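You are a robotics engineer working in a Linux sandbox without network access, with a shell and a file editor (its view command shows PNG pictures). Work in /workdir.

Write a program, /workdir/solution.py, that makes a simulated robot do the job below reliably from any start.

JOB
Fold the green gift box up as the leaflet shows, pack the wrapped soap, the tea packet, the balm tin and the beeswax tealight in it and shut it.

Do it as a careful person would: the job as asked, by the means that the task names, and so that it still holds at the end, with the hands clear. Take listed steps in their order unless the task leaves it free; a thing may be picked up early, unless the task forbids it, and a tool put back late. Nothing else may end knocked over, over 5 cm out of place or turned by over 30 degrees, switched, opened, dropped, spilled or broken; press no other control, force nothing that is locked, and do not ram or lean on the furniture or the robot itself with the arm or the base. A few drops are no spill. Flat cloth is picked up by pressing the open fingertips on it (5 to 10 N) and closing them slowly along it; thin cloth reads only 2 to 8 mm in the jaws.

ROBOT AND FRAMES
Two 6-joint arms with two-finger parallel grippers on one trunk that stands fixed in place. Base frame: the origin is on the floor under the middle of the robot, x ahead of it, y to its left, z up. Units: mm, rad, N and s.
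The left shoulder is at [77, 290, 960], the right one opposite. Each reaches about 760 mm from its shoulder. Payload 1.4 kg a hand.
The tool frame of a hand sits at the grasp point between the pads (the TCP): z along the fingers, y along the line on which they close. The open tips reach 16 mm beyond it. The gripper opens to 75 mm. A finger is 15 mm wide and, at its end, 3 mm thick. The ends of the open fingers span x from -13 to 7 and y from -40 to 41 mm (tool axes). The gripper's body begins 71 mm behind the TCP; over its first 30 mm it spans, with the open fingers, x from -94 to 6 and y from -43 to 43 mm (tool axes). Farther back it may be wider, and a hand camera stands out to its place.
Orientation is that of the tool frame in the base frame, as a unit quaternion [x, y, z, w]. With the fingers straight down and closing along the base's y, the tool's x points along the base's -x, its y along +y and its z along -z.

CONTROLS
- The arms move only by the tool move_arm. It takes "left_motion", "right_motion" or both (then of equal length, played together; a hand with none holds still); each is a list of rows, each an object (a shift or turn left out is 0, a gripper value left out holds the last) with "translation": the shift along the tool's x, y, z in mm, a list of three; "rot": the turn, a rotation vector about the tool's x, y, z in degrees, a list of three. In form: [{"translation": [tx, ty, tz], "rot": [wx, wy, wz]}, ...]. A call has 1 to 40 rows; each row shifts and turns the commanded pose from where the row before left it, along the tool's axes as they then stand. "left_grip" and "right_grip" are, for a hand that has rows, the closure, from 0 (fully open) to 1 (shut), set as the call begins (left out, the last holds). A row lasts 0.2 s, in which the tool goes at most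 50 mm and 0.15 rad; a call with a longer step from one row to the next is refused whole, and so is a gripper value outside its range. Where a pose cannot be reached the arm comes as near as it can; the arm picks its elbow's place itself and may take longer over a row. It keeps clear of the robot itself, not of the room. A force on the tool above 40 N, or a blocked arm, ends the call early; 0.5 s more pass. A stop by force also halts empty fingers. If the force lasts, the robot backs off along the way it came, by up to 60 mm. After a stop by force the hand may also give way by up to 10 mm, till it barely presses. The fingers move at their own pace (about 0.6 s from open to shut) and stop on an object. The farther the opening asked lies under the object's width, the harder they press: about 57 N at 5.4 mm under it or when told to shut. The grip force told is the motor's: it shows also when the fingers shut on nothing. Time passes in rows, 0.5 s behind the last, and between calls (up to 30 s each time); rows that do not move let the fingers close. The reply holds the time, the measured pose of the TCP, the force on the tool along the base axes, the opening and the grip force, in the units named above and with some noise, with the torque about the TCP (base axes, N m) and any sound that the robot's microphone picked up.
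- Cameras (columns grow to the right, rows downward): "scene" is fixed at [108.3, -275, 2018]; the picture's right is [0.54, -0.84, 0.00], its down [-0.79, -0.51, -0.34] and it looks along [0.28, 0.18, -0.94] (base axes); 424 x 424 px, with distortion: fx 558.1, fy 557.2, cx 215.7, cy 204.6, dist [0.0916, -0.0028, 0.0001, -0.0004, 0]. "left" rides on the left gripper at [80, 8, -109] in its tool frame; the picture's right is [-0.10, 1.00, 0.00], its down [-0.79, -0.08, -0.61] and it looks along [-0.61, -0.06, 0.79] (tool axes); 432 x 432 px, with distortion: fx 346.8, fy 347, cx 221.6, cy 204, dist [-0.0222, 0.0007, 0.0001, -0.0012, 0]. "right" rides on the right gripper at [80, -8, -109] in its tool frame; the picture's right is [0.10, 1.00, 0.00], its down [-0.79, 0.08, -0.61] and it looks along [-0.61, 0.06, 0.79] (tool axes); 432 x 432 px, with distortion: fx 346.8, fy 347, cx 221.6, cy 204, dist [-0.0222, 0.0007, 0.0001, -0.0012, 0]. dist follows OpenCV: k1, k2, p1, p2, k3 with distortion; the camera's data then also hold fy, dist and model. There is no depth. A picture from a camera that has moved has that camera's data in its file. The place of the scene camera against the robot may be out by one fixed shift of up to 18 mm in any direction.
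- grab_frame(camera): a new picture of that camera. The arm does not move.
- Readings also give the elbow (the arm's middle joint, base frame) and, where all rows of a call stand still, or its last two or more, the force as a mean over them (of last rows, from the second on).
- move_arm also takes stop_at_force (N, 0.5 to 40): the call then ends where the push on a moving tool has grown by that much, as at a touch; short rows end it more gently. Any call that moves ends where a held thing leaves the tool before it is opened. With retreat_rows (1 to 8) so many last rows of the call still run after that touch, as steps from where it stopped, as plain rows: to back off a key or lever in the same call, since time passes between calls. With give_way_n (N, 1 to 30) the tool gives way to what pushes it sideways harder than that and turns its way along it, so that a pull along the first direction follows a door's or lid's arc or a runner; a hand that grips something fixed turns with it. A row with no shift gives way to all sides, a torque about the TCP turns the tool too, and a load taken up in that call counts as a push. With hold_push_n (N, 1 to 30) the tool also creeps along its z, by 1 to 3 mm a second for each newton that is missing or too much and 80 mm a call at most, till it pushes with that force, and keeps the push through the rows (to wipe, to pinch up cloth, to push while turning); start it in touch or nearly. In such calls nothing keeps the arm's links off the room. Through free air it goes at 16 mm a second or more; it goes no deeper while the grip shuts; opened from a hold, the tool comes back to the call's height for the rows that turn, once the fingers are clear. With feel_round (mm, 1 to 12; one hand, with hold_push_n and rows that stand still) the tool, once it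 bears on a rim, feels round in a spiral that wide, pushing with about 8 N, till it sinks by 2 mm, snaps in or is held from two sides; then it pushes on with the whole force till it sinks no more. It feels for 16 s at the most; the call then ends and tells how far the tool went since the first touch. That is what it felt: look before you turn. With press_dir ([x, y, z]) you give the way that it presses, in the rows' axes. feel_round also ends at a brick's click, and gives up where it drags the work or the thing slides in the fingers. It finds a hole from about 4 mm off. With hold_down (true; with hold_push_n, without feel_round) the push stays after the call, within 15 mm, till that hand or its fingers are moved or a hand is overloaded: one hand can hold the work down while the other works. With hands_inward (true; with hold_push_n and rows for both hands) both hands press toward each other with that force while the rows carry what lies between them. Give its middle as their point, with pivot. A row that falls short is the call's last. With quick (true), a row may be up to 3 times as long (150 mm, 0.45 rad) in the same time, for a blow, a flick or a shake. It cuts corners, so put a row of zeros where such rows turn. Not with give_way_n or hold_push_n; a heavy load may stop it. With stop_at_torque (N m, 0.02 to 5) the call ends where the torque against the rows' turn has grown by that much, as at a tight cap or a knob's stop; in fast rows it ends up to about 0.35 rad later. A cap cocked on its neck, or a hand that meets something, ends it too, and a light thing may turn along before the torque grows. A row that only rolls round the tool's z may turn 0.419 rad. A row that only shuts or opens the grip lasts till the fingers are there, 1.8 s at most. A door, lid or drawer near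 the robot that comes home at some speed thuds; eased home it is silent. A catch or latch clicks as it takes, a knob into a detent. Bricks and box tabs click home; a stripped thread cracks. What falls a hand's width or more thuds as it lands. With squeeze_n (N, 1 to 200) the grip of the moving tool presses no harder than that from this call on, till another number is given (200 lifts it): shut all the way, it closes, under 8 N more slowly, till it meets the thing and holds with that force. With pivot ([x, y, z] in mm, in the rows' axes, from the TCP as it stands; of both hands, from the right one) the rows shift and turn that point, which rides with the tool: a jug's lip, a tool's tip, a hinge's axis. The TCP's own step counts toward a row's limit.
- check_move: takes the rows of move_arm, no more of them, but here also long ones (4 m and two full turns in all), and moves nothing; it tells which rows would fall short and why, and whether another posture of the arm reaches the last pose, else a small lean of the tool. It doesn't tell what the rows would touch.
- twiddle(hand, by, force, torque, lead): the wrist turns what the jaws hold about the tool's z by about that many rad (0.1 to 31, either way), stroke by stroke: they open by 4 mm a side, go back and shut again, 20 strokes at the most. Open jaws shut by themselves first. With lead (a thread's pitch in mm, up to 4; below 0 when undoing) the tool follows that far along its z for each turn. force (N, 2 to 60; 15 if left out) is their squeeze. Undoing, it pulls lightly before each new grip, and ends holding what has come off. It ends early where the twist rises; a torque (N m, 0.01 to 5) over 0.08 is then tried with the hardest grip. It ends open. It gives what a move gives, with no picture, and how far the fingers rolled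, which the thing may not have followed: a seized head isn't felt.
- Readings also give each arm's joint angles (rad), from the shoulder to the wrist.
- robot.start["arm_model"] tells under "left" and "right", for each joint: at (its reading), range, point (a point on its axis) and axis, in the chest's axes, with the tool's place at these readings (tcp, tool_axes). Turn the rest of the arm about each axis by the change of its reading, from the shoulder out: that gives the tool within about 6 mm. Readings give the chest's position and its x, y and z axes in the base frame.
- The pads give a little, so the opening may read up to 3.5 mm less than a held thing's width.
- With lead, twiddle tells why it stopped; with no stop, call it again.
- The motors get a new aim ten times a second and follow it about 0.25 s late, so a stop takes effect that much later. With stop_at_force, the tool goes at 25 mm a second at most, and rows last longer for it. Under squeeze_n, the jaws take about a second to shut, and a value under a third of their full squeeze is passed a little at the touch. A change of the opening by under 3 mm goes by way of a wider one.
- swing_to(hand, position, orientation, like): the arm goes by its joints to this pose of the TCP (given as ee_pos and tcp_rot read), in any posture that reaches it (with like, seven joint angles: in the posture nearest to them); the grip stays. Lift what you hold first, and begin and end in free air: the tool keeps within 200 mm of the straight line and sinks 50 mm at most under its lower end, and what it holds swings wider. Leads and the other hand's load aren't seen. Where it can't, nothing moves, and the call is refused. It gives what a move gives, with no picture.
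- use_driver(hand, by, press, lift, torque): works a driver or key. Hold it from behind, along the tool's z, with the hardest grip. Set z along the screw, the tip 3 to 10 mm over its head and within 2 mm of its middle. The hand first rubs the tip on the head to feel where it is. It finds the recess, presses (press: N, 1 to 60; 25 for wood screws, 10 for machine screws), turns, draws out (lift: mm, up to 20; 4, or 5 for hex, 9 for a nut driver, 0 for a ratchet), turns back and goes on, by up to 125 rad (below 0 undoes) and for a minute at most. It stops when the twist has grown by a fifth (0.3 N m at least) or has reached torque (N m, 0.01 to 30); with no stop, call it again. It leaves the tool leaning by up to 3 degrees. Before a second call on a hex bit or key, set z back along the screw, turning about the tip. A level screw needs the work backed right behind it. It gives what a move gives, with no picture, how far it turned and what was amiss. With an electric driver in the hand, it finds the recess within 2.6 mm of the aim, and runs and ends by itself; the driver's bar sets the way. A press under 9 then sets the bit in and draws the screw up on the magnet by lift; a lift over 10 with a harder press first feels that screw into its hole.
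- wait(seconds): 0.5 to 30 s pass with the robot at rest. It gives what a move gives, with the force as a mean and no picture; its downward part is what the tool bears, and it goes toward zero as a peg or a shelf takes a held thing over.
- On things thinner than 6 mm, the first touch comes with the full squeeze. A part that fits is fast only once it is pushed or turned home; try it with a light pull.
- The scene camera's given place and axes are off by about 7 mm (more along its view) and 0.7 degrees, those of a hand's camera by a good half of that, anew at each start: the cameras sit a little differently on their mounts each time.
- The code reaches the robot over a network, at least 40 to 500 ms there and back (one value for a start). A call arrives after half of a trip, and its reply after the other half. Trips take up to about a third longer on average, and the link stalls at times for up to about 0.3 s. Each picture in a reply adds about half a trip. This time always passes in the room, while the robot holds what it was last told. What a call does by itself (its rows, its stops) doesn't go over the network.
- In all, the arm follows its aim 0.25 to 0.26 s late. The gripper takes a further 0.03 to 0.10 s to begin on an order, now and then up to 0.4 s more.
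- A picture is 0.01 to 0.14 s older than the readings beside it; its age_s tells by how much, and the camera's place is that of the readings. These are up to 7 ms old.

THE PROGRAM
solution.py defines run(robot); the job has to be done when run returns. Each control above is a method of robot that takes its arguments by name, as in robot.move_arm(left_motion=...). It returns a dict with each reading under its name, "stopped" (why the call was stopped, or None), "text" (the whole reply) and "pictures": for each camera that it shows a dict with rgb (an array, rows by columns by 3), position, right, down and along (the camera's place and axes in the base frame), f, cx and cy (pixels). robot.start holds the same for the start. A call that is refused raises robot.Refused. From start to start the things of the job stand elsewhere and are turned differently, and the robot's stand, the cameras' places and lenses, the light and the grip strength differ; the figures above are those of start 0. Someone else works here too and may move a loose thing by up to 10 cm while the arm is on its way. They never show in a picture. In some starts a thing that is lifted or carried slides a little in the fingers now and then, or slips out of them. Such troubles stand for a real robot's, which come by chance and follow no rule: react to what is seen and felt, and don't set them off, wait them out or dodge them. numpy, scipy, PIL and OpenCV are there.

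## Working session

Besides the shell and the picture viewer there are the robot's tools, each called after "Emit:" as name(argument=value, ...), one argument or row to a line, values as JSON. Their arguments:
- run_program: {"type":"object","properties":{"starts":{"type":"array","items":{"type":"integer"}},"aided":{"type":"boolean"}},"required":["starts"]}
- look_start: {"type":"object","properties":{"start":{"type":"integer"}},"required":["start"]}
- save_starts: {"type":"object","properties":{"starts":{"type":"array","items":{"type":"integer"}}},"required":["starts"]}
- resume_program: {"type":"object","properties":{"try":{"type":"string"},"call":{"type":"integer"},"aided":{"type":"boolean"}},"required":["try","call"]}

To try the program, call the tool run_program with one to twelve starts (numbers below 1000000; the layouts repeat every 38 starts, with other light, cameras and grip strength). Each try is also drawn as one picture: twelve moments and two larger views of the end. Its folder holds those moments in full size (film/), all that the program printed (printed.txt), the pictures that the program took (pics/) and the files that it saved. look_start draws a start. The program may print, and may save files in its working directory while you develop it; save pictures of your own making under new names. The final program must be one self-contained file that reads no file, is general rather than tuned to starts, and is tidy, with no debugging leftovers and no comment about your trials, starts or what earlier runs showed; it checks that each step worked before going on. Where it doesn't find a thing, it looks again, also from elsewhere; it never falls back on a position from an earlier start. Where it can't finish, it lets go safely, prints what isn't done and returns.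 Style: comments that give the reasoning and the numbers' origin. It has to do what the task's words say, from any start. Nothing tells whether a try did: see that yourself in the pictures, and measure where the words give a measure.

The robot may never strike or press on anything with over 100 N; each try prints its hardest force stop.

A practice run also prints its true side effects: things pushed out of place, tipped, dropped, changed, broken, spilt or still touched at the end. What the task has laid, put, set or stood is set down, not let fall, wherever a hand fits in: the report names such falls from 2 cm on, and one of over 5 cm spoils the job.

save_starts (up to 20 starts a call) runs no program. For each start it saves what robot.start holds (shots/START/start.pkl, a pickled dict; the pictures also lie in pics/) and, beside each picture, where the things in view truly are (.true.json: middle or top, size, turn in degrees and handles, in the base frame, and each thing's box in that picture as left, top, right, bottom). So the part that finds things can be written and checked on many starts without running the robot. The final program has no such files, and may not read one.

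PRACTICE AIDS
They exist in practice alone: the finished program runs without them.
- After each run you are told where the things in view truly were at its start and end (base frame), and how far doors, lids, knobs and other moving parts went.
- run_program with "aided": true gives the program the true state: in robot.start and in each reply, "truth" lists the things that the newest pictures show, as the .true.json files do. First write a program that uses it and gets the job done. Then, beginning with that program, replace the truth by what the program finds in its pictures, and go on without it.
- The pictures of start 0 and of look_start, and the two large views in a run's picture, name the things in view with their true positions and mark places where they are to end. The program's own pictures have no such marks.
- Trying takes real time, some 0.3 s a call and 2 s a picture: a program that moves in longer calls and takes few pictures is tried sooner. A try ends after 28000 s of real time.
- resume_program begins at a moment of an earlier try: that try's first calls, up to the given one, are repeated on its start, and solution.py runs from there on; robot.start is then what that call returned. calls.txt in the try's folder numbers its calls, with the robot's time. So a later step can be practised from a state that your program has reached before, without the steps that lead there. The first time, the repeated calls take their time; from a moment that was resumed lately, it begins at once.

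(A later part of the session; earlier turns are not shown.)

Emit:
run_program(
  starts=[66,67,68,69,70,71,72,73,74,75,100,101],
  aided=true,
)

```text
start 66: the program ran to its end; ended at 1376 s after 726 calls; force stops 0; side effects: none; picture: runs/065_start66/film.png
truly, at the start (base frame, mm): green gift box middle [436.0, -265.0, 731.0], turned -25.0 degrees; wrapped soap middle [641.0, 63.0, 739.0], turned -109.0 degrees; green gift box inside top [437.0, -263.0, 733.0], turned -25.0 degrees; tea packet middle [418.0, 166.0, 739.0], turned 101.0 degrees; balm tin middle [405.0, 45.0, 739.0], turned 82.0 degrees; beeswax tealight middle [570.0, 166.0, 738.0], turned 62.0 degrees; green gift box left side middle [335.0, -218.0, 731.0], turned to -0.0 degrees (shut 90.0, open 0.0); green gift box left back ear middle [374.0, -134.0, 731.0], turned to 0.0 degrees (shut 90.0, open 0.0); green gift box left front ear middle [296.0, -305.0, 731.0], turned to -0.0 degrees (shut 90.0, open 0.0); green gift box back wall middle [475.0, -179.0, 731.0], turned to -0.0 degrees (shut 90.0, open 0.0); green gift box front wall middle [397.0, -350.0, 731.0], turned to -0.0 degrees (shut 90.0, open 0.0); green gift box wall top middle [386.0, -375.0, 731.0], turned to -0.0 degrees (shut 90.0, open 0.0); green gift box left lid wing middle [422.0, -54.0, 731.0], turned to 0.0 degrees (shut 90.0, open 0.0); green gift box inner wall middle [374.0, -400.0, 731.0], turned to -0.0 degrees (shut 90.0, open 0.0); green gift box lid middle [512.0, -99.0, 731.0], turned to -0.0 degrees (shut 90.0, open 0.0); green gift box right side middle [537.0, -311.0, 731.0], turned to 0.0 degrees (shut 90.0, open 0.0)
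truly, at the end (base frame, mm): green gift box middle [343.0, -211.0, 731.0], turned -17.0 degrees; green gift box inside top [344.0, -209.0, 733.0], turned -17.0 degrees; green gift box wall top middle [324.0, -274.0, 781.0], turned to 90.4 degrees (shut 90.0, open 0.0); green gift box front wall middle [323.0, -277.0, 756.0], turned to 89.5 degrees (shut 90.0, open 0.0); green gift box inner wall middle [325.0, -271.0, 756.0], turned to 90.0 degrees (shut 90.0, open 0.0); mould tube middle [402.0, 370.0, 772.0], turned -90.0 degrees; green gift box lid flap middle [326.0, -266.0, 755.0], turned to 83.3 degrees (shut 90.0, open 0.0); green gift box left front ear middle [269.0, -257.0, 756.0], turned to 89.6 degrees (shut 90.0, open 0.0); green gift box lid middle [345.0, -204.0, 778.0], turned to 95.0 degrees (shut 90.0, open 0.0); green gift box left lid wing middle [267.0, -182.0, 759.0], turned to 92.0 degrees (shut 90.0, open 0.0); green gift box left side middle [260.0, -186.0, 756.0], turned to 89.7 degrees (shut 90.0, open 0.0); green gift box right side middle [426.0, -236.0, 756.0], turned to 89.9 degrees (shut 90.0, open 0.0); mould tube middle [487.0, 370.0, 772.0], turned -90.0 degrees; green gift box back wall middle [363.0, -144.0, 756.0], turned to 87.6 degrees (shut 90.0, open 0.0)
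truly, parts that move: green gift box left side turns from 90 (shut) to 0 (open) degrees: -0 at the start, -0 to 152.5 on the way, 89.7 at the end; green gift box left back ear turns from 90 (shut) to 0 (open) degrees: 0 at the start, -45.2 to 164 on the way, 89.4 at the end; green gift box left front ear turns from 90 (shut) to 0 (open) degrees: -0 at the start, -50.6 to 161.9 on the way, 89.6 at the end; green gift box back wall turns from 90 (shut) to 0 (open) degrees: -0 at the start, -5.5 to 90.6 on the way, 87.6 at the end; green gift box front wall turns from 90 (shut) to 0 (open) degrees: -0 at the start, -0 to 90.5 on the way, 89.5 at the end; green gift box wall top turns from 90 (shut) to 0 (open) degrees: -0 at the start, -0 to 152.5 on the way, 90.4 at the end; green gift box left lid wing turns from 90 (shut) to 0 (open) degrees: 0 at the start, 0 to 162.6 on the way, 92 at the end; green gift box inner wall turns from 90 (shut) to 0 (open) degrees: -0 at the start, -0 to 108.9 on the way, 90 at the end
The box is folded, packed and shut.
726 end front 90 top 90 inner 90 back 88 lid 95 flap 83 side+ 90 side- 90 front ear+ 90 front ear- 90 back ear+ 89 back ear- 89 wing+ 92 wing- 92 cpu 80

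start 67: the program ran to its end; ended at 1453 s after 740 calls; force stops 1, the hardest at 40 N; side effects: none; picture: runs/065_start67/film.png
truly, at the start (base frame, mm): green gift box middle [335.0, -174.0, 731.0], turned 36.0 degrees; wrapped soap middle [346.0, 188.0, 739.0], turned -42.0 degrees; green gift box inside top [334.0, -173.0, 733.0], turned 36.0 degrees; tea packet middle [444.0, 120.0, 739.0], turned -20.0 degrees; balm tin middle [292.0, 284.0, 739.0], turned -97.0 degrees; beeswax tealight middle [461.0, 259.0, 738.0], turned 55.0 degrees; green gift box back wall middle [280.0, -98.0, 731.0], turned to -0.0 degrees (shut 90.0, open 0.0); green gift box right back ear middle [370.0, -34.0, 731.0], turned to 0.0 degrees (shut 90.0, open 0.0); green gift box lid middle [228.0, -27.0, 731.0], turned to -0.0 degrees (shut 90.0, open 0.0); green gift box right lid wing middle [307.0, 35.0, 731.0], turned to 0.0 degrees (shut 90.0, open 0.0); green gift box right side middle [425.0, -109.0, 731.0], turned to -0.0 degrees (shut 90.0, open 0.0); green gift box left back ear middle [190.0, -164.0, 731.0], turned to 0.0 degrees (shut 90.0, open 0.0); green gift box left lid wing middle [145.0, -83.0, 731.0], turned to 0.0 degrees (shut 90.0, open 0.0); green gift box lid flap middle [178.0, 41.0, 731.0], turned to 0.0 degrees (shut 90.0, open 0.0); green gift box left side middle [245.0, -240.0, 731.0], turned to 0.0 degrees (shut 90.0, open 0.0); green gift box front wall middle [390.0, -250.0, 731.0], turned to -0.0 degrees (shut 90.0, open 0.0)
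truly, at the end (base frame, mm): green gift box middle [363.0, -166.0, 731.0], turned -1.0 degrees; green gift box inside top [363.0, -164.0, 733.0], turned -1.0 degrees; green gift box wall top middle [362.0, -232.0, 780.0], turned to 92.2 degrees (shut 90.0, open 0.0); green gift box front wall middle [362.0, -235.0, 756.0], turned to 89.5 degrees (shut 90.0, open 0.0); green gift box inner wall middle [362.0, -228.0, 756.0], turned to 88.3 degrees (shut 90.0, open 0.0); mould tube middle [302.0, 470.0, 772.0], turned -90.0 degrees; green gift box lid flap middle [362.0, -224.0, 754.0], turned to 82.7 degrees (shut 90.0, open 0.0); green gift box left side middle [276.0, -165.0, 756.0], turned to 89.8 degrees (shut 90.0, open 0.0); green gift box left lid wing middle [281.0, -160.0, 759.0], turned to 88.9 degrees (shut 90.0, open 0.0); mould tube middle [387.0, 470.0, 772.0], turned -90.0 degrees; green gift box lid middle [363.0, -159.0, 777.0], turned to 95.4 degrees (shut 90.0, open 0.0); mould tube middle [302.0, 545.0, 772.0], turned -90.0 degrees; green gift box left back ear middle [305.0, -99.0, 756.0], turned to 89.4 degrees (shut 90.0, open 0.0); mould tube middle [387.0, 545.0, 772.0], turned -90.0 degrees; green gift box right side middle [450.0, -167.0, 756.0], turned to 89.8 degrees (shut 90.0, open 0.0); green gift box back wall middle [364.0, -95.0, 756.0], turned to 87.6 degrees (shut 90.0, open 0.0)
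truly, parts that move: green gift box back wall turns from 90 (shut) to 0 (open) degrees: -0 at the start, -2.7 to 90.6 on the way, 87.6 at the end; green gift box right back ear turns from 90 (shut) to 0 (open) degrees: 0 at the start, -73.7 to 164.4 on the way, 89.4 at the end; green gift box lid turns from 90 (shut) to 0 (open) degrees: -0 at the start, -0.2 to 95.4 on the way, 95.4 at the end; green gift box right lid wing turns from 90 (shut) to 0 (open) degrees: 0 at the start, 0 to 165.9 on the way, 90.6 at the end; green gift box right side turns from 90 (shut) to 0 (open) degrees: -0 at the start, -0 to 159.6 on the way, 89.8 at the end; green gift box left back ear turns from 90 (shut) to 0 (open) degrees: 0 at the start, -76.8 to 161.1 on the way, 89.4 at the end; green gift box left lid wing turns from 90 (shut) to 0 (open) degrees: 0 at the start, 0 to 159.4 on the way, 88.9 at the end; green gift box lid flap turns from 90 (shut) to 0 (open) degrees: 0 at the start, 0 to 117 on the way, 82.7 at the end
Trouble: the robot cut a move short
Trouble: stopped in row 5 (left hand): the force on the tool passed its limit at 40 N (the readings are from after the stop)
The box is folded, packed and shut.
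740 end front 90 top 92 inner 88 back 88 lid 95 flap 83 side+ 90 side- 90 front ear+ 90 front ear- 90 back ear+ 89 back ear- 89 wing+ 91 wing- 89 cpu 67

start 68: the program ran to its end; ended at 1506 s after 705 calls; force stops 0; side effects: none; picture: runs/065_start68/film.png
truly, at the start (base frame, mm): green gift box middle [461.0, -73.0, 731.0], turned -14.0 degrees; wrapped soap middle [544.0, 277.0, 739.0], turned -166.0 degrees; green gift box inside top [461.0, -71.0, 733.0], turned -14.0 degrees; tea packet middle [379.0, 274.0, 739.0], turned -30.0 degrees; balm tin middle [352.0, 152.0, 739.0], turned 116.0 degrees; beeswax tealight middle [454.0, 389.0, 738.0], turned 155.0 degrees; green gift box left side middle [353.0, -46.0, 731.0], turned to 0.0 degrees (shut 90.0, open 0.0); green gift box left back ear middle [377.0, 45.0, 731.0], turned to 0.0 degrees (shut 90.0, open 0.0); green gift box left front ear middle [330.0, -138.0, 731.0], turned to -0.0 degrees (shut 90.0, open 0.0); green gift box left lid wing middle [409.0, 131.0, 731.0], turned to 0.0 degrees (shut 90.0, open 0.0); green gift box back wall middle [484.0, 18.0, 731.0], turned to -0.0 degrees (shut 90.0, open 0.0); green gift box front wall middle [438.0, -164.0, 731.0], turned to -0.0 degrees (shut 90.0, open 0.0); mould tube middle [402.0, 520.0, 772.0], turned -90.0 degrees; green gift box wall top middle [431.0, -191.0, 731.0], turned to -0.0 degrees (shut 90.0, open 0.0); green gift box lid flap middle [527.0, 185.0, 731.0], turned to 0.0 degrees (shut 90.0, open 0.0); green gift box inner wall middle [424.0, -218.0, 731.0], turned to -0.0 degrees (shut 90.0, open 0.0)
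truly, at the end (base frame, mm): green gift box middle [383.0, -115.0, 731.0], turned 0.0 degrees; green gift box inside top [383.0, -114.0, 733.0], turned 0.0 degrees; green gift box wall top middle [383.0, -181.0, 780.0], turned to 94.9 degrees (shut 90.0, open 0.0); green gift box left front ear middle [326.0, -181.0, 756.0], turned to 89.6 degrees (shut 90.0, open 0.0); green gift box front wall middle [383.0, -185.0, 756.0], turned to 89.5 degrees (shut 90.0, open 0.0); green gift box inner wall middle [383.0, -178.0, 756.0], turned to 84.4 degrees (shut 90.0, open 0.0); green gift box lid flap middle [383.0, -173.0, 754.0], turned to 84.2 degrees (shut 90.0, open 0.0); mould tube middle [402.0, 520.0, 772.0], turned -90.0 degrees; green gift box left side middle [297.0, -115.0, 756.0], turned to 90.5 degrees (shut 90.0, open 0.0); green gift box left lid wing middle [302.0, -110.0, 759.0], turned to 92.0 degrees (shut 90.0, open 0.0); green gift box lid middle [383.0, -108.0, 777.0], turned to 95.3 degrees (shut 90.0, open 0.0); mould tube middle [487.0, 520.0, 772.0], turned -90.0 degrees; mould tube middle [402.0, 595.0, 772.0], turned -90.0 degrees; green gift box right side middle [469.0, -116.0, 756.0], turned to 90.5 degrees (shut 90.0, open 0.0); green gift box left back ear middle [324.0, -49.0, 756.0], turned to 89.5 degrees (shut 90.0, open 0.0); green gift box back wall middle [383.0, -45.0, 756.0], turned to 87.6 degrees (shut 90.0, open 0.0)
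truly, parts that move: green gift box left side turns from 90 (shut) to 0 (open) degrees: 0 at the start, 0 to 160 on the way, 90.5 at the end; green gift box left back ear turns from 90 (shut) to 0 (open) degrees: 0 at the start, -75.4 to 160.5 on the way, 89.5 at the end; green gift box left front ear turns from 90 (shut) to 0 (open) degrees: -0 at the start, -75.4 to 159 on the way, 89.6 at the end; green gift box left lid wing turns from 90 (shut) to 0 (open) degrees: 0 at the start, 0 to 167.4 on the way, 92 at the end; green gift box back wall turns from 90 (shut) to 0 (open) degrees: -0 at the start, -4.7 to 90.6 on the way, 87.6 at the end; green gift box front wall turns from 90 (shut) to 0 (open) degrees: -0 at the start, -0.5 to 90.8 on the way, 89.5 at the end; green gift box wall top turns from 90 (shut) to 0 (open) degrees: -0 at the start, -0.7 to 156.4 on the way, 94.9 at the end; green gift box lid flap turns from 90 (shut) to 0 (open) degrees: 0 at the start, 0 to 113.9 on the way, 84.2 at the end
Trouble: the fingers slip off the edge of the top
The box is folded, packed and shut.
705 end front 90 top 95 inner 84 back 88 lid 95 flap 84 side+ 90 side- 90 front ear+ 90 front ear- 90 back ear+ 90 back ear- 90 wing+ 94 wing- 92 cpu 61

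start 69: the program ran to its end; ended at 1380 s after 559 calls; force stops 0; side effects: none; picture: runs/065_start69/film.png
truly, at the start (base frame, mm): green gift box middle [440.0, -364.0, 731.0], turned 19.0 degrees; wrapped soap middle [555.0, 49.0, 739.0], turned -163.0 degrees; green gift box inside top [440.0, -363.0, 733.0], turned 19.0 degrees; tea packet middle [457.0, 99.0, 739.0], turned 8.0 degrees; balm tin middle [350.0, 33.0, 739.0], turned -52.0 degrees; beeswax tealight middle [497.0, 192.0, 738.0], turned -12.0 degrees; green gift box back wall middle [410.0, -276.0, 731.0], turned to -0.0 degrees (shut 90.0, open 0.0); green gift box lid middle [381.0, -192.0, 731.0], turned to -0.0 degrees (shut 90.0, open 0.0); green gift box left lid wing middle [285.0, -222.0, 731.0], turned to 0.0 degrees (shut 90.0, open 0.0); green gift box left back ear middle [305.0, -312.0, 731.0], turned to 0.0 degrees (shut 90.0, open 0.0); green gift box lid flap middle [354.0, -112.0, 731.0], turned to 0.0 degrees (shut 90.0, open 0.0); mould tube middle [402.0, 395.0, 772.0], turned -90.0 degrees; green gift box right lid wing middle [475.0, -156.0, 731.0], turned to 0.0 degrees (shut 90.0, open 0.0); green gift box left side middle [335.0, -400.0, 731.0], turned to 0.0 degrees (shut 90.0, open 0.0); green gift box right back ear middle [515.0, -240.0, 731.0], turned to 0.0 degrees (shut 90.0, open 0.0); mould tube middle [402.0, 320.0, 772.0], turned -90.0 degrees
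truly, at the end (base frame, mm): green gift box middle [326.0, -234.0, 731.0], turned -30.0 degrees; wrapped soap middle [604.0, 91.0, 739.0], turned -167.0 degrees; green gift box inside top [327.0, -233.0, 733.0], turned -30.0 degrees; tea packet middle [457.0, 99.0, 739.0], turned 8.0 degrees; balm tin middle [348.0, 184.0, 739.0], turned -32.0 degrees; beeswax tealight middle [497.0, 192.0, 738.0], turned -12.0 degrees; green gift box right front ear middle [358.0, -363.0, 755.0], turned to -1.3 degrees (shut 90.0, open 0.0); green gift box front wall middle [279.0, -315.0, 732.0], turned to 0.2 degrees (shut 90.0, open 0.0); green gift box wall top middle [265.0, -340.0, 732.0], turned to -0.1 degrees (shut 90.0, open 0.0); green gift box inner wall middle [252.0, -363.0, 732.0], turned to -0.0 degrees (shut 90.0, open 0.0); green gift box right side middle [405.0, -280.0, 756.0], turned to 78.7 degrees (shut 90.0, open 0.0); mould tube middle [402.0, 320.0, 772.0], turned -90.0 degrees; green gift box left side middle [230.0, -178.0, 732.0], turned to 0.2 degrees (shut 90.0, open 0.0); green gift box right back ear middle [453.0, -200.0, 755.0], turned to -1.3 degrees (shut 90.0, open 0.0); green gift box back wall middle [373.0, -153.0, 732.0], turned to 0.0 degrees (shut 90.0, open 0.0); mould tube middle [487.0, 320.0, 772.0], turned -90.0 degrees
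truly, parts that move: green gift box back wall turns from 90 (shut) to 0 (open) degrees: -0 at the start, -0 to 0.3 on the way, 0 at the end; green gift box lid turns from 90 (shut) to 0 (open) degrees: -0 at the start, -0.3 to -0 on the way, -0.1 at the end; green gift box left lid wing turns from 90 (shut) to 0 (open) degrees: 0 at the start, 0 to 0.1 on the way, 0.1 at the end; green gift box left back ear turns from 90 (shut) to 0 (open) degrees: 0 at the start, 0 to 0.4 on the way, 0.4 at the end; green gift box lid flap turns from 90 (shut) to 0 (open) degrees: 0 at the start, 0 to 0.3 on the way, 0.2 at the end; green gift box right lid wing turns from 90 (shut) to 0 (open) degrees: 0 at the start, 0 to 0.1 on the way, 0.1 at the end; green gift box left side turns from 90 (shut) to 0 (open) degrees: 0 at the start, 0 to 0.2 on the way, 0.2 at the end; green gift box right back ear turns from 90 (shut) to 0 (open) degrees: 0 at the start, -2.1 to 0.2 on the way, -1.3 at the end
Trouble: the robot cut a move short
Trouble: the soap was not found
Trouble: the soap was not found
Trouble: the soap was not found
Trouble: the soap was not found
Trouble: the soap was not found
Trouble: the soap was not found
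Trouble: the soap was not found
Trouble: the soap was not found
Trouble: the soap was not found
Trouble: the soap was not found
Trouble: the soap was not found
Trouble: the soap was not found
Not done: the soap was not found
559 end side+ 79 cpu 50

start 70: the program ran to its end; ended at 1423 s after 733 calls; force stops 0; side effects: none; picture: runs/065_start70/film.png
truly, at the start (base frame, mm): green gift box middle [514.0, -241.0, 731.0], turned 31.0 degrees; wrapped soap middle [436.0, 190.0, 739.0], turned -19.0 degrees; green gift box inside top [513.0, -240.0, 733.0], turned 31.0 degrees; tea packet middle [690.0, 183.0, 739.0], turned -72.0 degrees; balm tin middle [530.0, 82.0, 739.0], turned -21.0 degrees; beeswax tealight middle [427.0, 96.0, 738.0], turned 127.0 degrees; green gift box left lid wing middle [333.0, -135.0, 731.0], turned to 0.0 degrees (shut 90.0, open 0.0); green gift box left back ear middle [371.0, -219.0, 731.0], turned to 0.0 degrees (shut 90.0, open 0.0); green gift box lid middle [420.0, -85.0, 731.0], turned to -0.0 degrees (shut 90.0, open 0.0); green gift box back wall middle [466.0, -161.0, 731.0], turned to -0.0 degrees (shut 90.0, open 0.0); green gift box lid flap middle [377.0, -13.0, 731.0], turned to 0.0 degrees (shut 90.0, open 0.0); green gift box left side middle [419.0, -299.0, 731.0], turned to 0.0 degrees (shut 90.0, open 0.0); green gift box right lid wing middle [505.0, -31.0, 731.0], turned to 0.0 degrees (shut 90.0, open 0.0); mould tube middle [452.0, 445.0, 772.0], turned -90.0 degrees; green gift box right back ear middle [561.0, -104.0, 731.0], turned to 0.0 degrees (shut 90.0, open 0.0); mould tube middle [452.0, 370.0, 772.0], turned -90.0 degrees
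truly, at the end (base frame, mm): green gift box middle [462.0, -116.0, 731.0], turned -1.0 degrees; green gift box inside top [462.0, -114.0, 733.0], turned -1.0 degrees; mould tube middle [452.0, 370.0, 772.0], turned -90.0 degrees; mould tube middle [452.0, 445.0, 772.0], turned -90.0 degrees; green gift box left front ear middle [403.0, -180.0, 756.0], turned to 89.6 degrees (shut 90.0, open 0.0); green gift box wall top middle [460.0, -182.0, 781.0], turned to 88.9 degrees (shut 90.0, open 0.0); green gift box front wall middle [460.0, -185.0, 756.0], turned to 89.5 degrees (shut 90.0, open 0.0); green gift box left side middle [375.0, -114.0, 756.0], turned to 90.5 degrees (shut 90.0, open 0.0); green gift box inner wall middle [461.0, -178.0, 756.0], turned to 91.6 degrees (shut 90.0, open 0.0); green gift box left lid wing middle [381.0, -109.0, 759.0], turned to 95.0 degrees (shut 90.0, open 0.0); green gift box lid flap middle [461.0, -174.0, 754.0], turned to 82.8 degrees (shut 90.0, open 0.0); mould tube middle [537.0, 370.0, 772.0], turned -90.0 degrees; mould tube middle [537.0, 445.0, 772.0], turned -90.0 degrees; green gift box lid middle [462.0, -109.0, 777.0], turned to 95.3 degrees (shut 90.0, open 0.0); green gift box left back ear middle [404.0, -49.0, 756.0], turned to 89.5 degrees (shut 90.0, open 0.0); green gift box back wall middle [463.0, -45.0, 756.0], turned to 87.6 degrees (shut 90.0, open 0.0)
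truly, parts that move: green gift box left lid wing turns from 90 (shut) to 0 (open) degrees: 0 at the start, 0 to 169.9 on the way, 95 at the end; green gift box left back ear turns from 90 (shut) to 0 (open) degrees: 0 at the start, -76.4 to 160.8 on the way, 89.5 at the end; green gift box lid turns from 90 (shut) to 0 (open) degrees: -0 at the start, -0.2 to 95.3 on the way, 95.3 at the end; green gift box back wall turns from 90 (shut) to 0 (open) degrees: -0 at the start, -3.3 to 90.6 on the way, 87.6 at the end; green gift box lid flap turns from 90 (shut) to 0 (open) degrees: 0 at the start, 0 to 122.6 on the way, 82.8 at the end; green gift box left side turns from 90 (shut) to 0 (open) degrees: 0 at the start, 0 to 160.3 on the way, 90.5 at the end; green gift box right lid wing turns from 90 (shut) to 0 (open) degrees: 0 at the start, 0 to 166.2 on the way, 91.5 at the end; green gift box right back ear turns from 90 (shut) to 0 (open) degrees: 0 at the start, -34.2 to 156.4 on the way, 89.5 at the end
The box is folded, packed and shut.
733 end front 90 top 89 inner 92 back 88 lid 95 flap 83 side+ 90 side- 90 front ear+ 90 front ear- 90 back ear+ 90 back ear- 90 wing+ 92 wing- 95 cpu 64

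start 71: the program ran to its end; ended at 1294 s after 715 calls; force stops 2, the hardest at 40 N; side effects: none; picture: runs/065_start71/film.png
truly, at the start (base frame, mm): green gift box middle [468.0, -283.0, 731.0], turned -151.0 degrees; wrapped soap middle [476.0, -61.0, 739.0], turned 160.0 degrees; green gift box inside top [469.0, -285.0, 733.0], turned -151.0 degrees; tea packet middle [589.0, 112.0, 739.0], turned -72.0 degrees; balm tin middle [460.0, 47.0, 739.0], turned -2.0 degrees; beeswax tealight middle [346.0, -89.0, 738.0], turned 11.0 degrees; mould tube middle [402.0, 395.0, 772.0], turned -90.0 degrees; mould tube middle [402.0, 320.0, 772.0], turned -90.0 degrees; green gift box right front ear middle [326.0, -253.0, 731.0], turned to -0.0 degrees (shut 90.0, open 0.0); green gift box wall top middle [410.0, -176.0, 731.0], turned to -0.0 degrees (shut 90.0, open 0.0); green gift box inner wall middle [397.0, -152.0, 731.0], turned to 0.0 degrees (shut 90.0, open 0.0); mould tube middle [487.0, 395.0, 772.0], turned -90.0 degrees; green gift box front wall middle [424.0, -201.0, 731.0], turned to -0.0 degrees (shut 90.0, open 0.0); green gift box right side middle [371.0, -336.0, 731.0], turned to 0.0 degrees (shut 90.0, open 0.0); mould tube middle [487.0, 320.0, 772.0], turned -90.0 degrees; pouring pan middle [372.0, 600.0, 737.0], turned -90.0 degrees
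truly, at the end (base frame, mm): green gift box inside top [398.0, 25.0, 733.0], turned -163.0 degrees; mould tube middle [402.0, 320.0, 772.0], turned -90.0 degrees; mould tube middle [402.0, 395.0, 772.0], turned -90.0 degrees; mould tube middle [487.0, 320.0, 772.0], turned -90.0 degrees; mould tube middle [487.0, 395.0, 772.0], turned -90.0 degrees; green gift box wall top middle [378.0, 90.0, 781.0], turned to 89.4 degrees (shut 90.0, open 0.0); green gift box front wall middle [377.0, 93.0, 756.0], turned to 89.5 degrees (shut 90.0, open 0.0); green gift box inner wall middle [379.0, 87.0, 756.0], turned to 91.1 degrees (shut 90.0, open 0.0); green gift box lid flap middle [380.0, 83.0, 754.0], turned to 82.7 degrees (shut 90.0, open 0.0); pouring pan middle [372.0, 600.0, 737.0], turned -90.0 degrees; wick pin middle [632.0, 337.0, 800.0], turned -90.0 degrees; wick pin middle [632.0, 303.0, 800.0], turned -90.0 degrees; green gift box lid middle [399.0, 20.0, 777.0], turned to 95.3 degrees (shut 90.0, open 0.0); green gift box back wall middle [417.0, -40.0, 756.0], turned to 87.6 degrees (shut 90.0, open 0.0); green gift box right side middle [314.0, 2.0, 756.0], turned to 89.8 degrees (shut 90.0, open 0.0); wick bar middle [452.0, 600.0, 736.0], turned -90.0 degrees
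truly, parts that move: green gift box right front ear turns from 90 (shut) to 0 (open) degrees: -0 at the start, -54 to 161.5 on the way, 89.6 at the end; green gift box wall top turns from 90 (shut) to 0 (open) degrees: -0 at the start, -0 to 154.1 on the way, 89.4 at the end; green gift box inner wall turns from 90 (shut) to 0 (open) degrees: 0 at the start, 0 to 108.3 on the way, 91.1 at the end; green gift box front wall turns from 90 (shut) to 0 (open) degrees: -0 at the start, -0.1 to 90.7 on the way, 89.5 at the end; green gift box right side turns from 90 (shut) to 0 (open) degrees: 0 at the start, 0 to 154.6 on the way, 89.8 at the end; green gift box right back ear turns from 90 (shut) to 0 (open) degrees: 0 at the start, -58.2 to 164.2 on the way, 89.4 at the end; green gift box right lid wing turns from 90 (shut) to 0 (open) degrees: 0 at the start, 0 to 165.4 on the way, 93 at the end; green gift box back wall turns from 90 (shut) to 0 (open) degrees: -0 at the start, -0.8 to 90.8 on the way, 87.6 at the end
The box is folded, packed and shut.
715 end front 90 top 89 inner 91 back 88 lid 95 flap 83 side+ 90 side- 90 front ear+ 90 front ear- 90 back ear+ 89 back ear- 89 wing+ 93 wing- 93 cpu 57

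start 72: the program ran to its end; ended at 1468 s after 736 calls; force stops 0; side effects: none; picture: runs/065_start72/film.png
truly, at the start (base frame, mm): green gift box middle [499.0, -176.0, 731.0], turned -11.0 degrees; wrapped soap middle [517.0, 362.0, 739.0], turned -121.0 degrees; green gift box inside top [499.0, -174.0, 733.0], turned -11.0 degrees; tea packet middle [440.0, 282.0, 739.0], turned 174.0 degrees; balm tin middle [603.0, 174.0, 739.0], turned -140.0 degrees; beeswax tealight middle [531.0, 262.0, 738.0], turned 51.0 degrees; green gift box left back ear middle [408.0, -63.0, 731.0], turned to 0.0 degrees (shut 90.0, open 0.0); green gift box left lid wing middle [436.0, 25.0, 731.0], turned to 0.0 degrees (shut 90.0, open 0.0); green gift box left side middle [390.0, -155.0, 731.0], turned to 0.0 degrees (shut 90.0, open 0.0); green gift box left front ear middle [371.0, -248.0, 731.0], turned to -0.0 degrees (shut 90.0, open 0.0); green gift box back wall middle [517.0, -84.0, 731.0], turned to -0.0 degrees (shut 90.0, open 0.0); mould tube middle [452.0, 470.0, 772.0], turned -90.0 degrees; mould tube middle [452.0, 545.0, 772.0], turned -90.0 degrees; green gift box lid middle [534.0, 3.0, 731.0], turned to -0.0 degrees (shut 90.0, open 0.0); green gift box lid flap middle [550.0, 85.0, 731.0], turned to 0.0 degrees (shut 90.0, open 0.0); green gift box front wall middle [480.0, -268.0, 731.0], turned to -0.0 degrees (shut 90.0, open 0.0)
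truly, at the end (base frame, mm): green gift box middle [404.0, -60.0, 731.0], turned 24.0 degrees; green gift box inside top [404.0, -59.0, 733.0], turned 24.0 degrees; mould tube middle [452.0, 470.0, 772.0], turned -90.0 degrees; green gift box wall top middle [431.0, -121.0, 780.0], turned to 95.0 degrees (shut 90.0, open 0.0); green gift box left side middle [325.0, -95.0, 756.0], turned to 90.1 degrees (shut 90.0, open 0.0); green gift box left lid wing middle [329.0, -88.0, 759.0], turned to 96.1 degrees (shut 90.0, open 0.0); green gift box front wall middle [432.0, -124.0, 756.0], turned to 89.5 degrees (shut 90.0, open 0.0); green gift box inner wall middle [430.0, -118.0, 756.0], turned to 85.5 degrees (shut 90.0, open 0.0); green gift box lid flap middle [428.0, -114.0, 754.0], turned to 82.8 degrees (shut 90.0, open 0.0); mould tube middle [452.0, 545.0, 772.0], turned -90.0 degrees; mould tube middle [537.0, 470.0, 772.0], turned -90.0 degrees; green gift box lid middle [402.0, -54.0, 777.0], turned to 95.3 degrees (shut 90.0, open 0.0); mould tube middle [537.0, 545.0, 772.0], turned -90.0 degrees; green gift box back wall middle [376.0, 4.0, 756.0], turned to 87.6 degrees (shut 90.0, open 0.0); green gift box right lid wing middle [476.0, -23.0, 759.0], turned to 93.7 degrees (shut 90.0, open 0.0); green gift box right side middle [484.0, -26.0, 756.0], turned to 90.0 degrees (shut 90.0, open 0.0)
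truly, parts that move: green gift box left back ear turns from 90 (shut) to 0 (open) degrees: 0 at the start, -75.8 to 161.1 on the way, 89.4 at the end; green gift box left lid wing turns from 90 (shut) to 0 (open) degrees: 0 at the start, 0 to 168.6 on the way, 96.1 at the end; green gift box left side turns from 90 (shut) to 0 (open) degrees: 0 at the start, 0 to 160.2 on the way, 90.1 at the end; green gift box left front ear turns from 90 (shut) to 0 (open) degrees: -0 at the start, -75.9 to 162.1 on the way, 89.6 at the end; green gift box back wall turns from 90 (shut) to 0 (open) degrees: -0 at the start, -3.5 to 90.6 on the way, 87.6 at the end; green gift box lid turns from 90 (shut) to 0 (open) degrees: -0 at the start, -0.1 to 95.4 on the way, 95.3 at the end; green gift box lid flap turns from 90 (shut) to 0 (open) degrees: 0 at the start, 0 to 125.3 on the way, 82.8 at the end; green gift box front wall turns from 90 (shut) to 0 (open) degrees: -0 at the start, -0.1 to 90.6 on the way, 89.5 at the end
The box is folded, packed and shut.
736 end front 90 top 95 inner 86 back 88 lid 95 flap 83 side+ 90 side- 90 front ear+ 90 front ear- 90 back ear+ 89 back ear- 89 wing+ 94 wing- 96 cpu 71

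start 73: the program ran to its end; ended at 184 s after 76 calls; force stops 0; side effects: none; picture: runs/065_start73/film.png
truly, at the start (base frame, mm): green gift box middle [448.0, -353.0, 731.0], turned 21.0 degrees; wrapped soap middle [304.0, 218.0, 739.0], turned 88.0 degrees; green gift box inside top [447.0, -352.0, 733.0], turned 21.0 degrees; tea packet middle [470.0, 5.0, 739.0], turned -153.0 degrees; balm tin middle [342.0, 88.0, 739.0], turned -127.0 degrees; beeswax tealight middle [326.0, 0.0, 738.0], turned 67.0 degrees; green gift box back wall middle [415.0, -266.0, 731.0], turned to -0.0 degrees (shut 90.0, open 0.0); green gift box lid middle [383.0, -183.0, 731.0], turned to -0.0 degrees (shut 90.0, open 0.0); green gift box left back ear middle [311.0, -306.0, 731.0], turned to 0.0 degrees (shut 90.0, open 0.0); green gift box left lid wing middle [288.0, -216.0, 731.0], turned to 0.0 degrees (shut 90.0, open 0.0); green gift box left side middle [344.0, -393.0, 731.0], turned to 0.0 degrees (shut 90.0, open 0.0); green gift box right back ear middle [519.0, -227.0, 731.0], turned to 0.0 degrees (shut 90.0, open 0.0); green gift box lid flap middle [353.0, -105.0, 731.0], turned to 0.0 degrees (shut 90.0, open 0.0); green gift box right lid wing middle [476.0, -145.0, 731.0], turned to 0.0 degrees (shut 90.0, open 0.0); green gift box right side middle [552.0, -314.0, 731.0], turned to 0.0 degrees (shut 90.0, open 0.0); green gift box front wall middle [481.0, -441.0, 731.0], turned to -0.0 degrees (shut 90.0, open 0.0)
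truly, at the end (base frame, mm): green gift box middle [448.0, -353.0, 731.0], turned 21.0 degrees; wrapped soap middle [304.0, 218.0, 739.0], turned 88.0 degrees; green gift box inside top [447.0, -352.0, 733.0], turned 21.0 degrees; tea packet middle [470.0, 5.0, 739.0], turned -153.0 degrees; balm tin middle [342.0, 88.0, 739.0], turned -127.0 degrees; beeswax tealight middle [326.0, 0.0, 738.0], turned 67.0 degrees; mould tube middle [352.0, 320.0, 772.0], turned -90.0 degrees; green gift box left back ear middle [311.0, -306.0, 731.0], turned to 0.0 degrees (shut 90.0, open 0.0); mould tube middle [437.0, 320.0, 772.0], turned -90.0 degrees; mould tube middle [437.0, 395.0, 772.0], turned -90.0 degrees; green gift box left side middle [344.0, -393.0, 731.0], turned to 0.0 degrees (shut 90.0, open 0.0); green gift box left lid wing middle [288.0, -216.0, 731.0], turned to 0.0 degrees (shut 90.0, open 0.0); green gift box back wall middle [415.0, -266.0, 731.0], turned to -0.0 degrees (shut 90.0, open 0.0); green gift box lid middle [383.0, -183.0, 731.0], turned to -0.0 degrees (shut 90.0, open 0.0); green gift box left front ear middle [378.0, -482.0, 731.0], turned to -0.0 degrees (shut 90.0, open 0.0); wick pin middle [582.0, 337.0, 800.0], turned -90.0 degrees
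truly, parts that move: green gift box back wall turns from 90 (shut) to 0 (open) degrees: -0 at the start, -0 to -0 on the way, -0 at the end; green gift box lid turns from 90 (shut) to 0 (open) degrees: -0 at the start, -0 to -0 on the way, -0 at the end; green gift box left back ear turns from 90 (shut) to 0 (open) degrees: 0 at the start, 0 to 0 on the way, 0 at the end; green gift box left lid wing turns from 90 (shut) to 0 (open) degrees: 0 at the start, 0 to 0 on the way, 0 at the end; green gift box left side turns from 90 (shut) to 0 (open) degrees: 0 at the start, 0 to 0 on the way, 0 at the end; green gift box right back ear turns from 90 (shut) to 0 (open) degrees: 0 at the start, 0 to 0 on the way, 0 at the end; green gift box lid flap turns from 90 (shut) to 0 (open) degrees: 0 at the start, 0 to 0 on the way, 0 at the end; green gift box right lid wing turns from 90 (shut) to 0 (open) degrees: 0 at the start, 0 to 0 on the way, 0 at the end
Not done: the balm tin was not found
76 end  cpu 7

start 74: the program ran to its end; ended at 1584 s after 840 calls; force stops 0; side effects: none; picture: runs/065_start74/film.png
truly, at the start (base frame, mm): green gift box middle [490.0, -208.0, 731.0], turned -4.0 degrees; wrapped soap middle [406.0, 339.0, 739.0], turned 63.0 degrees; green gift box inside top [490.0, -206.0, 733.0], turned -4.0 degrees; tea packet middle [632.0, 292.0, 739.0], turned 85.0 degrees; balm tin middle [420.0, 238.0, 739.0], turned 180.0 degrees; beeswax tealight middle [501.0, 196.0, 738.0], turned -148.0 degrees; green gift box left back ear middle [386.0, -107.0, 731.0], turned to 0.0 degrees (shut 90.0, open 0.0); green gift box left lid wing middle [403.0, -16.0, 731.0], turned to 0.0 degrees (shut 90.0, open 0.0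); green gift box left side middle [379.0, -200.0, 731.0], turned to 0.0 degrees (shut 90.0, open 0.0); green gift box back wall middle [497.0, -114.0, 731.0], turned to -0.0 degrees (shut 90.0, open 0.0); green gift box lid middle [503.0, -26.0, 731.0], turned to -0.0 degrees (shut 90.0, open 0.0); mould tube middle [452.0, 470.0, 772.0], turned -90.0 degrees; green gift box left front ear middle [373.0, -295.0, 731.0], turned to -0.0 degrees (shut 90.0, open 0.0); green gift box lid flap middle [509.0, 58.0, 731.0], turned to 0.0 degrees (shut 90.0, open 0.0); mould tube middle [537.0, 470.0, 772.0], turned -90.0 degrees; mould tube middle [452.0, 545.0, 772.0], turned -90.0 degrees
truly, at the end (base frame, mm): green gift box wall top middle [377.0, -71.0, 780.0], turned to 93.3 degrees (shut 90.0, open 0.0); green gift box left back ear middle [385.0, 73.0, 756.0], turned to 89.4 degrees (shut 90.0, open 0.0); green gift box front wall middle [375.0, -74.0, 756.0], turned to 89.5 degrees (shut 90.0, open 0.0); green gift box inner wall middle [378.0, -68.0, 756.0], turned to 86.4 degrees (shut 90.0, open 0.0); green gift box lid flap middle [381.0, -64.0, 754.0], turned to 83.7 degrees (shut 90.0, open 0.0); green gift box left front ear middle [326.0, -45.0, 756.0], turned to 89.6 degrees (shut 90.0, open 0.0); green gift box left lid wing middle [337.0, 30.0, 759.0], turned to 91.7 degrees (shut 90.0, open 0.0); green gift box left side middle [331.0, 27.0, 756.0], turned to 90.0 degrees (shut 90.0, open 0.0); green gift box back wall middle [440.0, 50.0, 756.0], turned to 87.6 degrees (shut 90.0, open 0.0); green gift box lid middle [411.0, -6.0, 777.0], turned to 95.3 degrees (shut 90.0, open 0.0); green gift box right side middle [484.0, -52.0, 756.0], turned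 to 90.4 degrees (shut 90.0, open 0.0); wick pin middle [682.0, 453.0, 800.0], turned -90.0 degrees; wick pin middle [682.0, 487.0, 800.0], turned -90.0 degrees
truly, parts that move: green gift box left back ear turns from 90 (shut) to 0 (open) degrees: 0 at the start, -70.9 to 163.2 on the way, 89.4 at the end; green gift box left lid wing turns from 90 (shut) to 0 (open) degrees: 0 at the start, 0 to 162.4 on the way, 91.7 at the end; green gift box left side turns from 90 (shut) to 0 (open) degrees: 0 at the start, 0 to 158.9 on the way, 90 at the end; green gift box back wall turns from 90 (shut) to 0 (open) degrees: -0 at the start, -2.3 to 90.6 on the way, 87.6 at the end; green gift box lid turns from 90 (shut) to 0 (open) degrees: -0 at the start, -0.2 to 95.4 on the way, 95.3 at the end; green gift box left front ear turns from 90 (shut) to 0 (open) degrees: -0 at the start, -71 to 161.4 on the way, 89.6 at the end; green gift box lid flap turns from 90 (shut) to 0 (open) degrees: 0 at the start, 0 to 119.1 on the way, 83.7 at the end; green gift box inner wall turns from 90 (shut) to 0 (open) degrees: -0 at the start, -0.7 to 108.7 on the way, 86.4 at the end
Trouble: the fingers slip off the edge of the top
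The box is folded, packed and shut.
840 end front 90 top 93 inner 86 back 88 lid 95 flap 84 side+ 90 side- 90 front ear+ 90 front ear- 90 back ear+ 90 back ear- 89 wing+ 91 wing- 92 cpu 78

start 75: the program ran to its end; ended at 1414 s after 756 calls; force stops 0; side effects: none; picture: runs/065_start75/film.png
truly, at the start (base frame, mm): green gift box middle [472.0, -288.0, 731.0], turned -8.0 degrees; wrapped soap middle [488.0, 106.0, 739.0], turned -7.0 degrees; green gift box inside top [473.0, -286.0, 733.0], turned -8.0 degrees; tea packet middle [580.0, 118.0, 739.0], turned 171.0 degrees; balm tin middle [370.0, 56.0, 739.0], turned -151.0 degrees; beeswax tealight middle [444.0, 190.0, 738.0], turned -47.0 degrees; mould tube middle [452.0, 395.0, 772.0], turned -90.0 degrees; green gift box left back ear middle [376.0, -180.0, 731.0], turned to 0.0 degrees (shut 90.0, open 0.0); mould tube middle [452.0, 320.0, 772.0], turned -90.0 degrees; green gift box left side middle [362.0, -272.0, 731.0], turned to -0.0 degrees (shut 90.0, open 0.0); green gift box left lid wing middle [400.0, -90.0, 731.0], turned to 0.0 degrees (shut 90.0, open 0.0); green gift box back wall middle [486.0, -195.0, 731.0], turned to -0.0 degrees (shut 90.0, open 0.0); mould tube middle [537.0, 395.0, 772.0], turned -90.0 degrees; pouring pan middle [422.0, 600.0, 737.0], turned -90.0 degrees; green gift box left front ear middle [349.0, -366.0, 731.0], turned to -0.0 degrees (shut 90.0, open 0.0); green gift box lid middle [499.0, -108.0, 731.0], turned to -0.0 degrees (shut 90.0, open 0.0)
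truly, at the end (base frame, mm): green gift box middle [399.0, -121.0, 731.0], turned 2.0 degrees; green gift box inside top [399.0, -120.0, 733.0], turned 2.0 degrees; mould tube middle [452.0, 320.0, 772.0], turned -90.0 degrees; mould tube middle [452.0, 395.0, 772.0], turned -90.0 degrees; green gift box wall top middle [401.0, -187.0, 781.0], turned to 88.3 degrees (shut 90.0, open 0.0); green gift box left front ear middle [344.0, -189.0, 756.0], turned to 89.6 degrees (shut 90.0, open 0.0); green gift box front wall middle [402.0, -191.0, 756.0], turned to 89.4 degrees (shut 90.0, open 0.0); green gift box inner wall middle [401.0, -184.0, 757.0], turned to 91.1 degrees (shut 90.0, open 0.0); green gift box lid flap middle [401.0, -179.0, 754.0], turned to 84.0 degrees (shut 90.0, open 0.0); green gift box left side middle [313.0, -124.0, 756.0], turned to 90.0 degrees (shut 90.0, open 0.0); mould tube middle [537.0, 320.0, 772.0], turned -90.0 degrees; green gift box left lid wing middle [317.0, -119.0, 759.0], turned to 89.9 degrees (shut 90.0, open 0.0); green gift box lid middle [399.0, -114.0, 777.0], turned to 95.3 degrees (shut 90.0, open 0.0); mould tube middle [537.0, 395.0, 772.0], turned -90.0 degrees; green gift box left back ear middle [338.0, -57.0, 756.0], turned to 89.4 degrees (shut 90.0, open 0.0); green gift box right side middle [486.0, -118.0, 756.0], turned to 89.9 degrees (shut 90.0, open 0.0)
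truly, parts that move: green gift box left back ear turns from 90 (shut) to 0 (open) degrees: 0 at the start, -64.2 to 161.4 on the way, 89.4 at the end; green gift box left side turns from 90 (shut) to 0 (open) degrees: -0 at the start, -0 to 158.3 on the way, 90 at the end; green gift box left lid wing turns from 90 (shut) to 0 (open) degrees: 0 at the start, 0 to 161.4 on the way, 89.9 at the end; green gift box back wall turns from 90 (shut) to 0 (open) degrees: -0 at the start, -6.4 to 90.5 on the way, 87.6 at the end; green gift box left front ear turns from 90 (shut) to 0 (open) degrees: -0 at the start, -70 to 156.7 on the way, 89.6 at the end; green gift box lid turns from 90 (shut) to 0 (open) degrees: -0 at the start, -0.2 to 95.4 on the way, 95.3 at the end; green gift box wall top turns from 90 (shut) to 0 (open) degrees: -0 at the start, -0 to 150.4 on the way, 88.3 at the end; green gift box inner wall turns from 90 (shut) to 0 (open) degrees: -0 at the start, -0 to 110.1 on the way, 91.1 at the end
The box is folded, packed and shut.
756 end front 89 top 88 inner 91 back 88 lid 95 flap 84 side+ 90 side- 90 front ear+ 90 front ear- 90 back ear+ 89 back ear- 89 wing+ 93 wing- 90 cpu 60

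start 100: the program ran to its end; ended at 1272 s after 625 calls; force stops 0; side effects: none; picture: runs/065_start100/film.png
truly, at the start (base frame, mm): green gift box middle [518.0, -349.0, 731.0], turned 21.0 degrees; wrapped soap middle [505.0, 42.0, 739.0], turned 160.0 degrees; green gift box inside top [518.0, -347.0, 733.0], turned 21.0 degrees; tea packet middle [566.0, 241.0, 739.0], turned 78.0 degrees; balm tin middle [651.0, 104.0, 739.0], turned -23.0 degrees; beeswax tealight middle [360.0, -8.0, 738.0], turned -40.0 degrees; mould tube middle [452.0, 395.0, 772.0], turned -90.0 degrees; green gift box left lid wing middle [359.0, -211.0, 731.0], turned to 0.0 degrees (shut 90.0, open 0.0); green gift box left back ear middle [382.0, -301.0, 731.0], turned to 0.0 degrees (shut 90.0, open 0.0); green gift box lid middle [454.0, -178.0, 731.0], turned to 0.0 degrees (shut 90.0, open 0.0); green gift box lid flap middle [425.0, -100.0, 731.0], turned to 0.0 degrees (shut 90.0, open 0.0); mould tube middle [452.0, 320.0, 772.0], turned -90.0 degrees; pouring pan middle [422.0, 600.0, 737.0], turned -90.0 degrees; mould tube middle [537.0, 395.0, 772.0], turned -90.0 degrees; green gift box back wall middle [485.0, -261.0, 731.0], turned to -0.0 degrees (shut 90.0, open 0.0); wick bar middle [502.0, 600.0, 736.0], turned -90.0 degrees
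truly, at the end (base frame, mm): green gift box middle [425.0, -144.0, 731.0], turned -15.0 degrees; wrapped soap middle [391.0, 202.0, 739.0], turned -179.0 degrees; green gift box inside top [425.0, -143.0, 733.0], turned -15.0 degrees; tea packet middle [566.0, 241.0, 739.0], turned 78.0 degrees; balm tin middle [651.0, 104.0, 739.0], turned -23.0 degrees; beeswax tealight middle [399.0, -491.0, 738.0], turned -80.0 degrees; green gift box wall top middle [408.0, -208.0, 780.0], turned to 94.8 degrees (shut 90.0, open 0.0); mould tube middle [452.0, 320.0, 772.0], turned -90.0 degrees; green gift box left front ear middle [353.0, -194.0, 756.0], turned to 89.6 degrees (shut 90.0, open 0.0); mould tube middle [452.0, 395.0, 772.0], turned -90.0 degrees; green gift box front wall middle [407.0, -211.0, 756.0], turned to 89.5 degrees (shut 90.0, open 0.0); green gift box inner wall middle [409.0, -205.0, 756.0], turned to 84.6 degrees (shut 90.0, open 0.0); green gift box left side middle [341.0, -122.0, 756.0], turned to 89.8 degrees (shut 90.0, open 0.0); mould tube middle [537.0, 320.0, 772.0], turned -90.0 degrees; mould tube middle [537.0, 395.0, 772.0], turned -90.0 degrees; green gift box right side middle [509.0, -166.0, 756.0], turned to 90.2 degrees (shut 90.0, open 0.0)
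truly, parts that move: green gift box left lid wing turns from 90 (shut) to 0 (open) degrees: 0 at the start, 0 to 163 on the way, 93.7 at the end; green gift box left back ear turns from 90 (shut) to 0 (open) degrees: 0 at the start, -76.2 to 163 on the way, 85.7 at the end; green gift box lid turns from 90 (shut) to 0 (open) degrees: 0 at the start, -0.1 to 41.4 on the way, 15 at the end; green gift box lid flap turns from 90 (shut) to 0 (open) degrees: 0 at the start, 0 to 119.1 on the way, 63.8 at the end; green gift box back wall turns from 90 (shut) to 0 (open) degrees: -0 at the start, -2 to 90.5 on the way, 38.4 at the end; green gift box left side turns from 90 (shut) to 0 (open) degrees: 0 at the start, 0 to 160.4 on the way, 89.8 at the end; green gift box left front ear turns from 90 (shut) to 0 (open) degrees: -0 at the start, -76.3 to 159.4 on the way, 89.6 at the end; green gift box front wall turns from 90 (shut) to 0 (open) degrees: -0 at the start, -0 to 90.6 on the way, 89.5 at the end
Trouble: there is no way to move the tea packet
Trouble: there is no way to move the tea packet
Trouble: there is no way to move the tea packet
Trouble: there is no way to move the tea packet
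Trouble: there is no way to move the tea packet
Trouble: there is no way to move the tea packet
Not done: the tea packet does not get into the box
625 end front 90 top 95 inner 85 back 38 lid 15 flap 64 side+ 90 side- 90 front ear+ 90 front ear- 90 back ear+ 90 back ear- 86 wing+ 88 wing- 94 cpu 77

start 101: the program ran to its end; ended at 2166 s after 1041 calls; force stops 2, the hardest at 40 N; side effects: none; picture: runs/065_start101/film.png
truly, at the start (base frame, mm): green gift box middle [547.0, -211.0, 731.0], turned 29.0 degrees; wrapped soap middle [461.0, 228.0, 739.0], turned -86.0 degrees; green gift box inside top [547.0, -209.0, 733.0], turned 29.0 degrees; tea packet middle [555.0, 109.0, 739.0], turned -144.0 degrees; balm tin middle [575.0, 201.0, 739.0], turned 27.0 degrees; beeswax tealight middle [667.0, -5.0, 738.0], turned -14.0 degrees; green gift box lid flap middle [420.0, 23.0, 731.0], turned to 0.0 degrees (shut 90.0, open 0.0); green gift box left lid wing middle [371.0, -96.0, 731.0], turned to 0.0 degrees (shut 90.0, open 0.0); green gift box left back ear middle [405.0, -182.0, 731.0], turned to 0.0 degrees (shut 90.0, open 0.0); mould tube middle [502.0, 370.0, 772.0], turned -90.0 degrees; green gift box lid middle [460.0, -50.0, 731.0], turned to -0.0 degrees (shut 90.0, open 0.0); green gift box right lid wing middle [547.0, 0.0, 731.0], turned to 0.0 degrees (shut 90.0, open 0.0); green gift box left side middle [450.0, -264.0, 731.0], turned to 0.0 degrees (shut 90.0, open 0.0); green gift box back wall middle [503.0, -128.0, 731.0], turned to -0.0 degrees (shut 90.0, open 0.0); mould tube middle [587.0, 370.0, 772.0], turned -90.0 degrees; mould tube middle [502.0, 445.0, 772.0], turned -90.0 degrees
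truly, at the end (base frame, mm): green gift box inside top [455.0, -20.0, 733.0], turned 12.0 degrees; mould tube middle [502.0, 370.0, 772.0], turned -90.0 degrees; mould tube middle [502.0, 445.0, 772.0], turned -90.0 degrees; mould tube middle [587.0, 370.0, 772.0], turned -90.0 degrees; green gift box wall top middle [469.0, -86.0, 780.0], turned to 94.2 degrees (shut 90.0, open 0.0); mould tube middle [587.0, 445.0, 772.0], turned -90.0 degrees; green gift box front wall middle [469.0, -89.0, 756.0], turned to 89.4 degrees (shut 90.0, open 0.0); green gift box left side middle [371.0, -39.0, 756.0], turned to 90.1 degrees (shut 90.0, open 0.0); green gift box inner wall middle [468.0, -82.0, 756.0], turned to 84.9 degrees (shut 90.0, open 0.0); green gift box lid flap middle [467.0, -78.0, 754.0], turned to 84.3 degrees (shut 90.0, open 0.0); green gift box left lid wing middle [376.0, -33.0, 759.0], turned to 94.9 degrees (shut 90.0, open 0.0); green gift box back wall middle [441.0, 47.0, 756.0], turned to 87.6 degrees (shut 90.0, open 0.0); green gift box right back ear middle [500.0, 55.0, 756.0], turned to 89.5 degrees (shut 90.0, open 0.0); green gift box lid middle [454.0, -15.0, 777.0], turned to 95.3 degrees (shut 90.0, open 0.0); green gift box right lid wing middle [534.0, 0.0, 759.0], turned to 94.2 degrees (shut 90.0, open 0.0); wick pin middle [732.0, 353.0, 800.0], turned -90.0 degrees
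truly, parts that move: green gift box lid flap turns from 90 (shut) to 0 (open) degrees: 0 at the start, 0 to 109.4 on the way, 84.3 at the end; green gift box left lid wing turns from 90 (shut) to 0 (open) degrees: 0 at the start, 0 to 170.9 on the way, 94.9 at the end; green gift box left back ear turns from 90 (shut) to 0 (open) degrees: 0 at the start, -74.8 to 160.5 on the way, 89.5 at the end; green gift box lid turns from 90 (shut) to 0 (open) degrees: -0 at the start, -0.2 to 95.4 on the way, 95.3 at the end; green gift box right lid wing turns from 90 (shut) to 0 (open) degrees: 0 at the start, 0 to 170.1 on the way, 94.2 at the end; green gift box left side turns from 90 (shut) to 0 (open) degrees: 0 at the start, 0 to 159.9 on the way, 90.1 at the end; green gift box back wall turns from 90 (shut) to 0 (open) degrees: -0 at the start, -8 to 90.5 on the way, 87.6 at the end; green gift box left front ear turns from 90 (shut) to 0 (open) degrees: -0 at the start, -74.8 to 161.6 on the way, 89.6 at the end
Trouble: stopped in row 2 (left hand): the arm was blocked (hand on something outside)
Trouble: the tealight could not be moved aside
Trouble: the tealight could not be moved aside
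Trouble: there is no room for the hands at the back ear+
The box is folded, packed and shut.
1041 end front 89 top 94 inner 85 back 88 lid 95 flap 84 side+ 90 side- 90 front ear+ 90 front ear- 90 back ear+ 90 back ear- 90 wing+ 94 wing- 95 cpu 121
```

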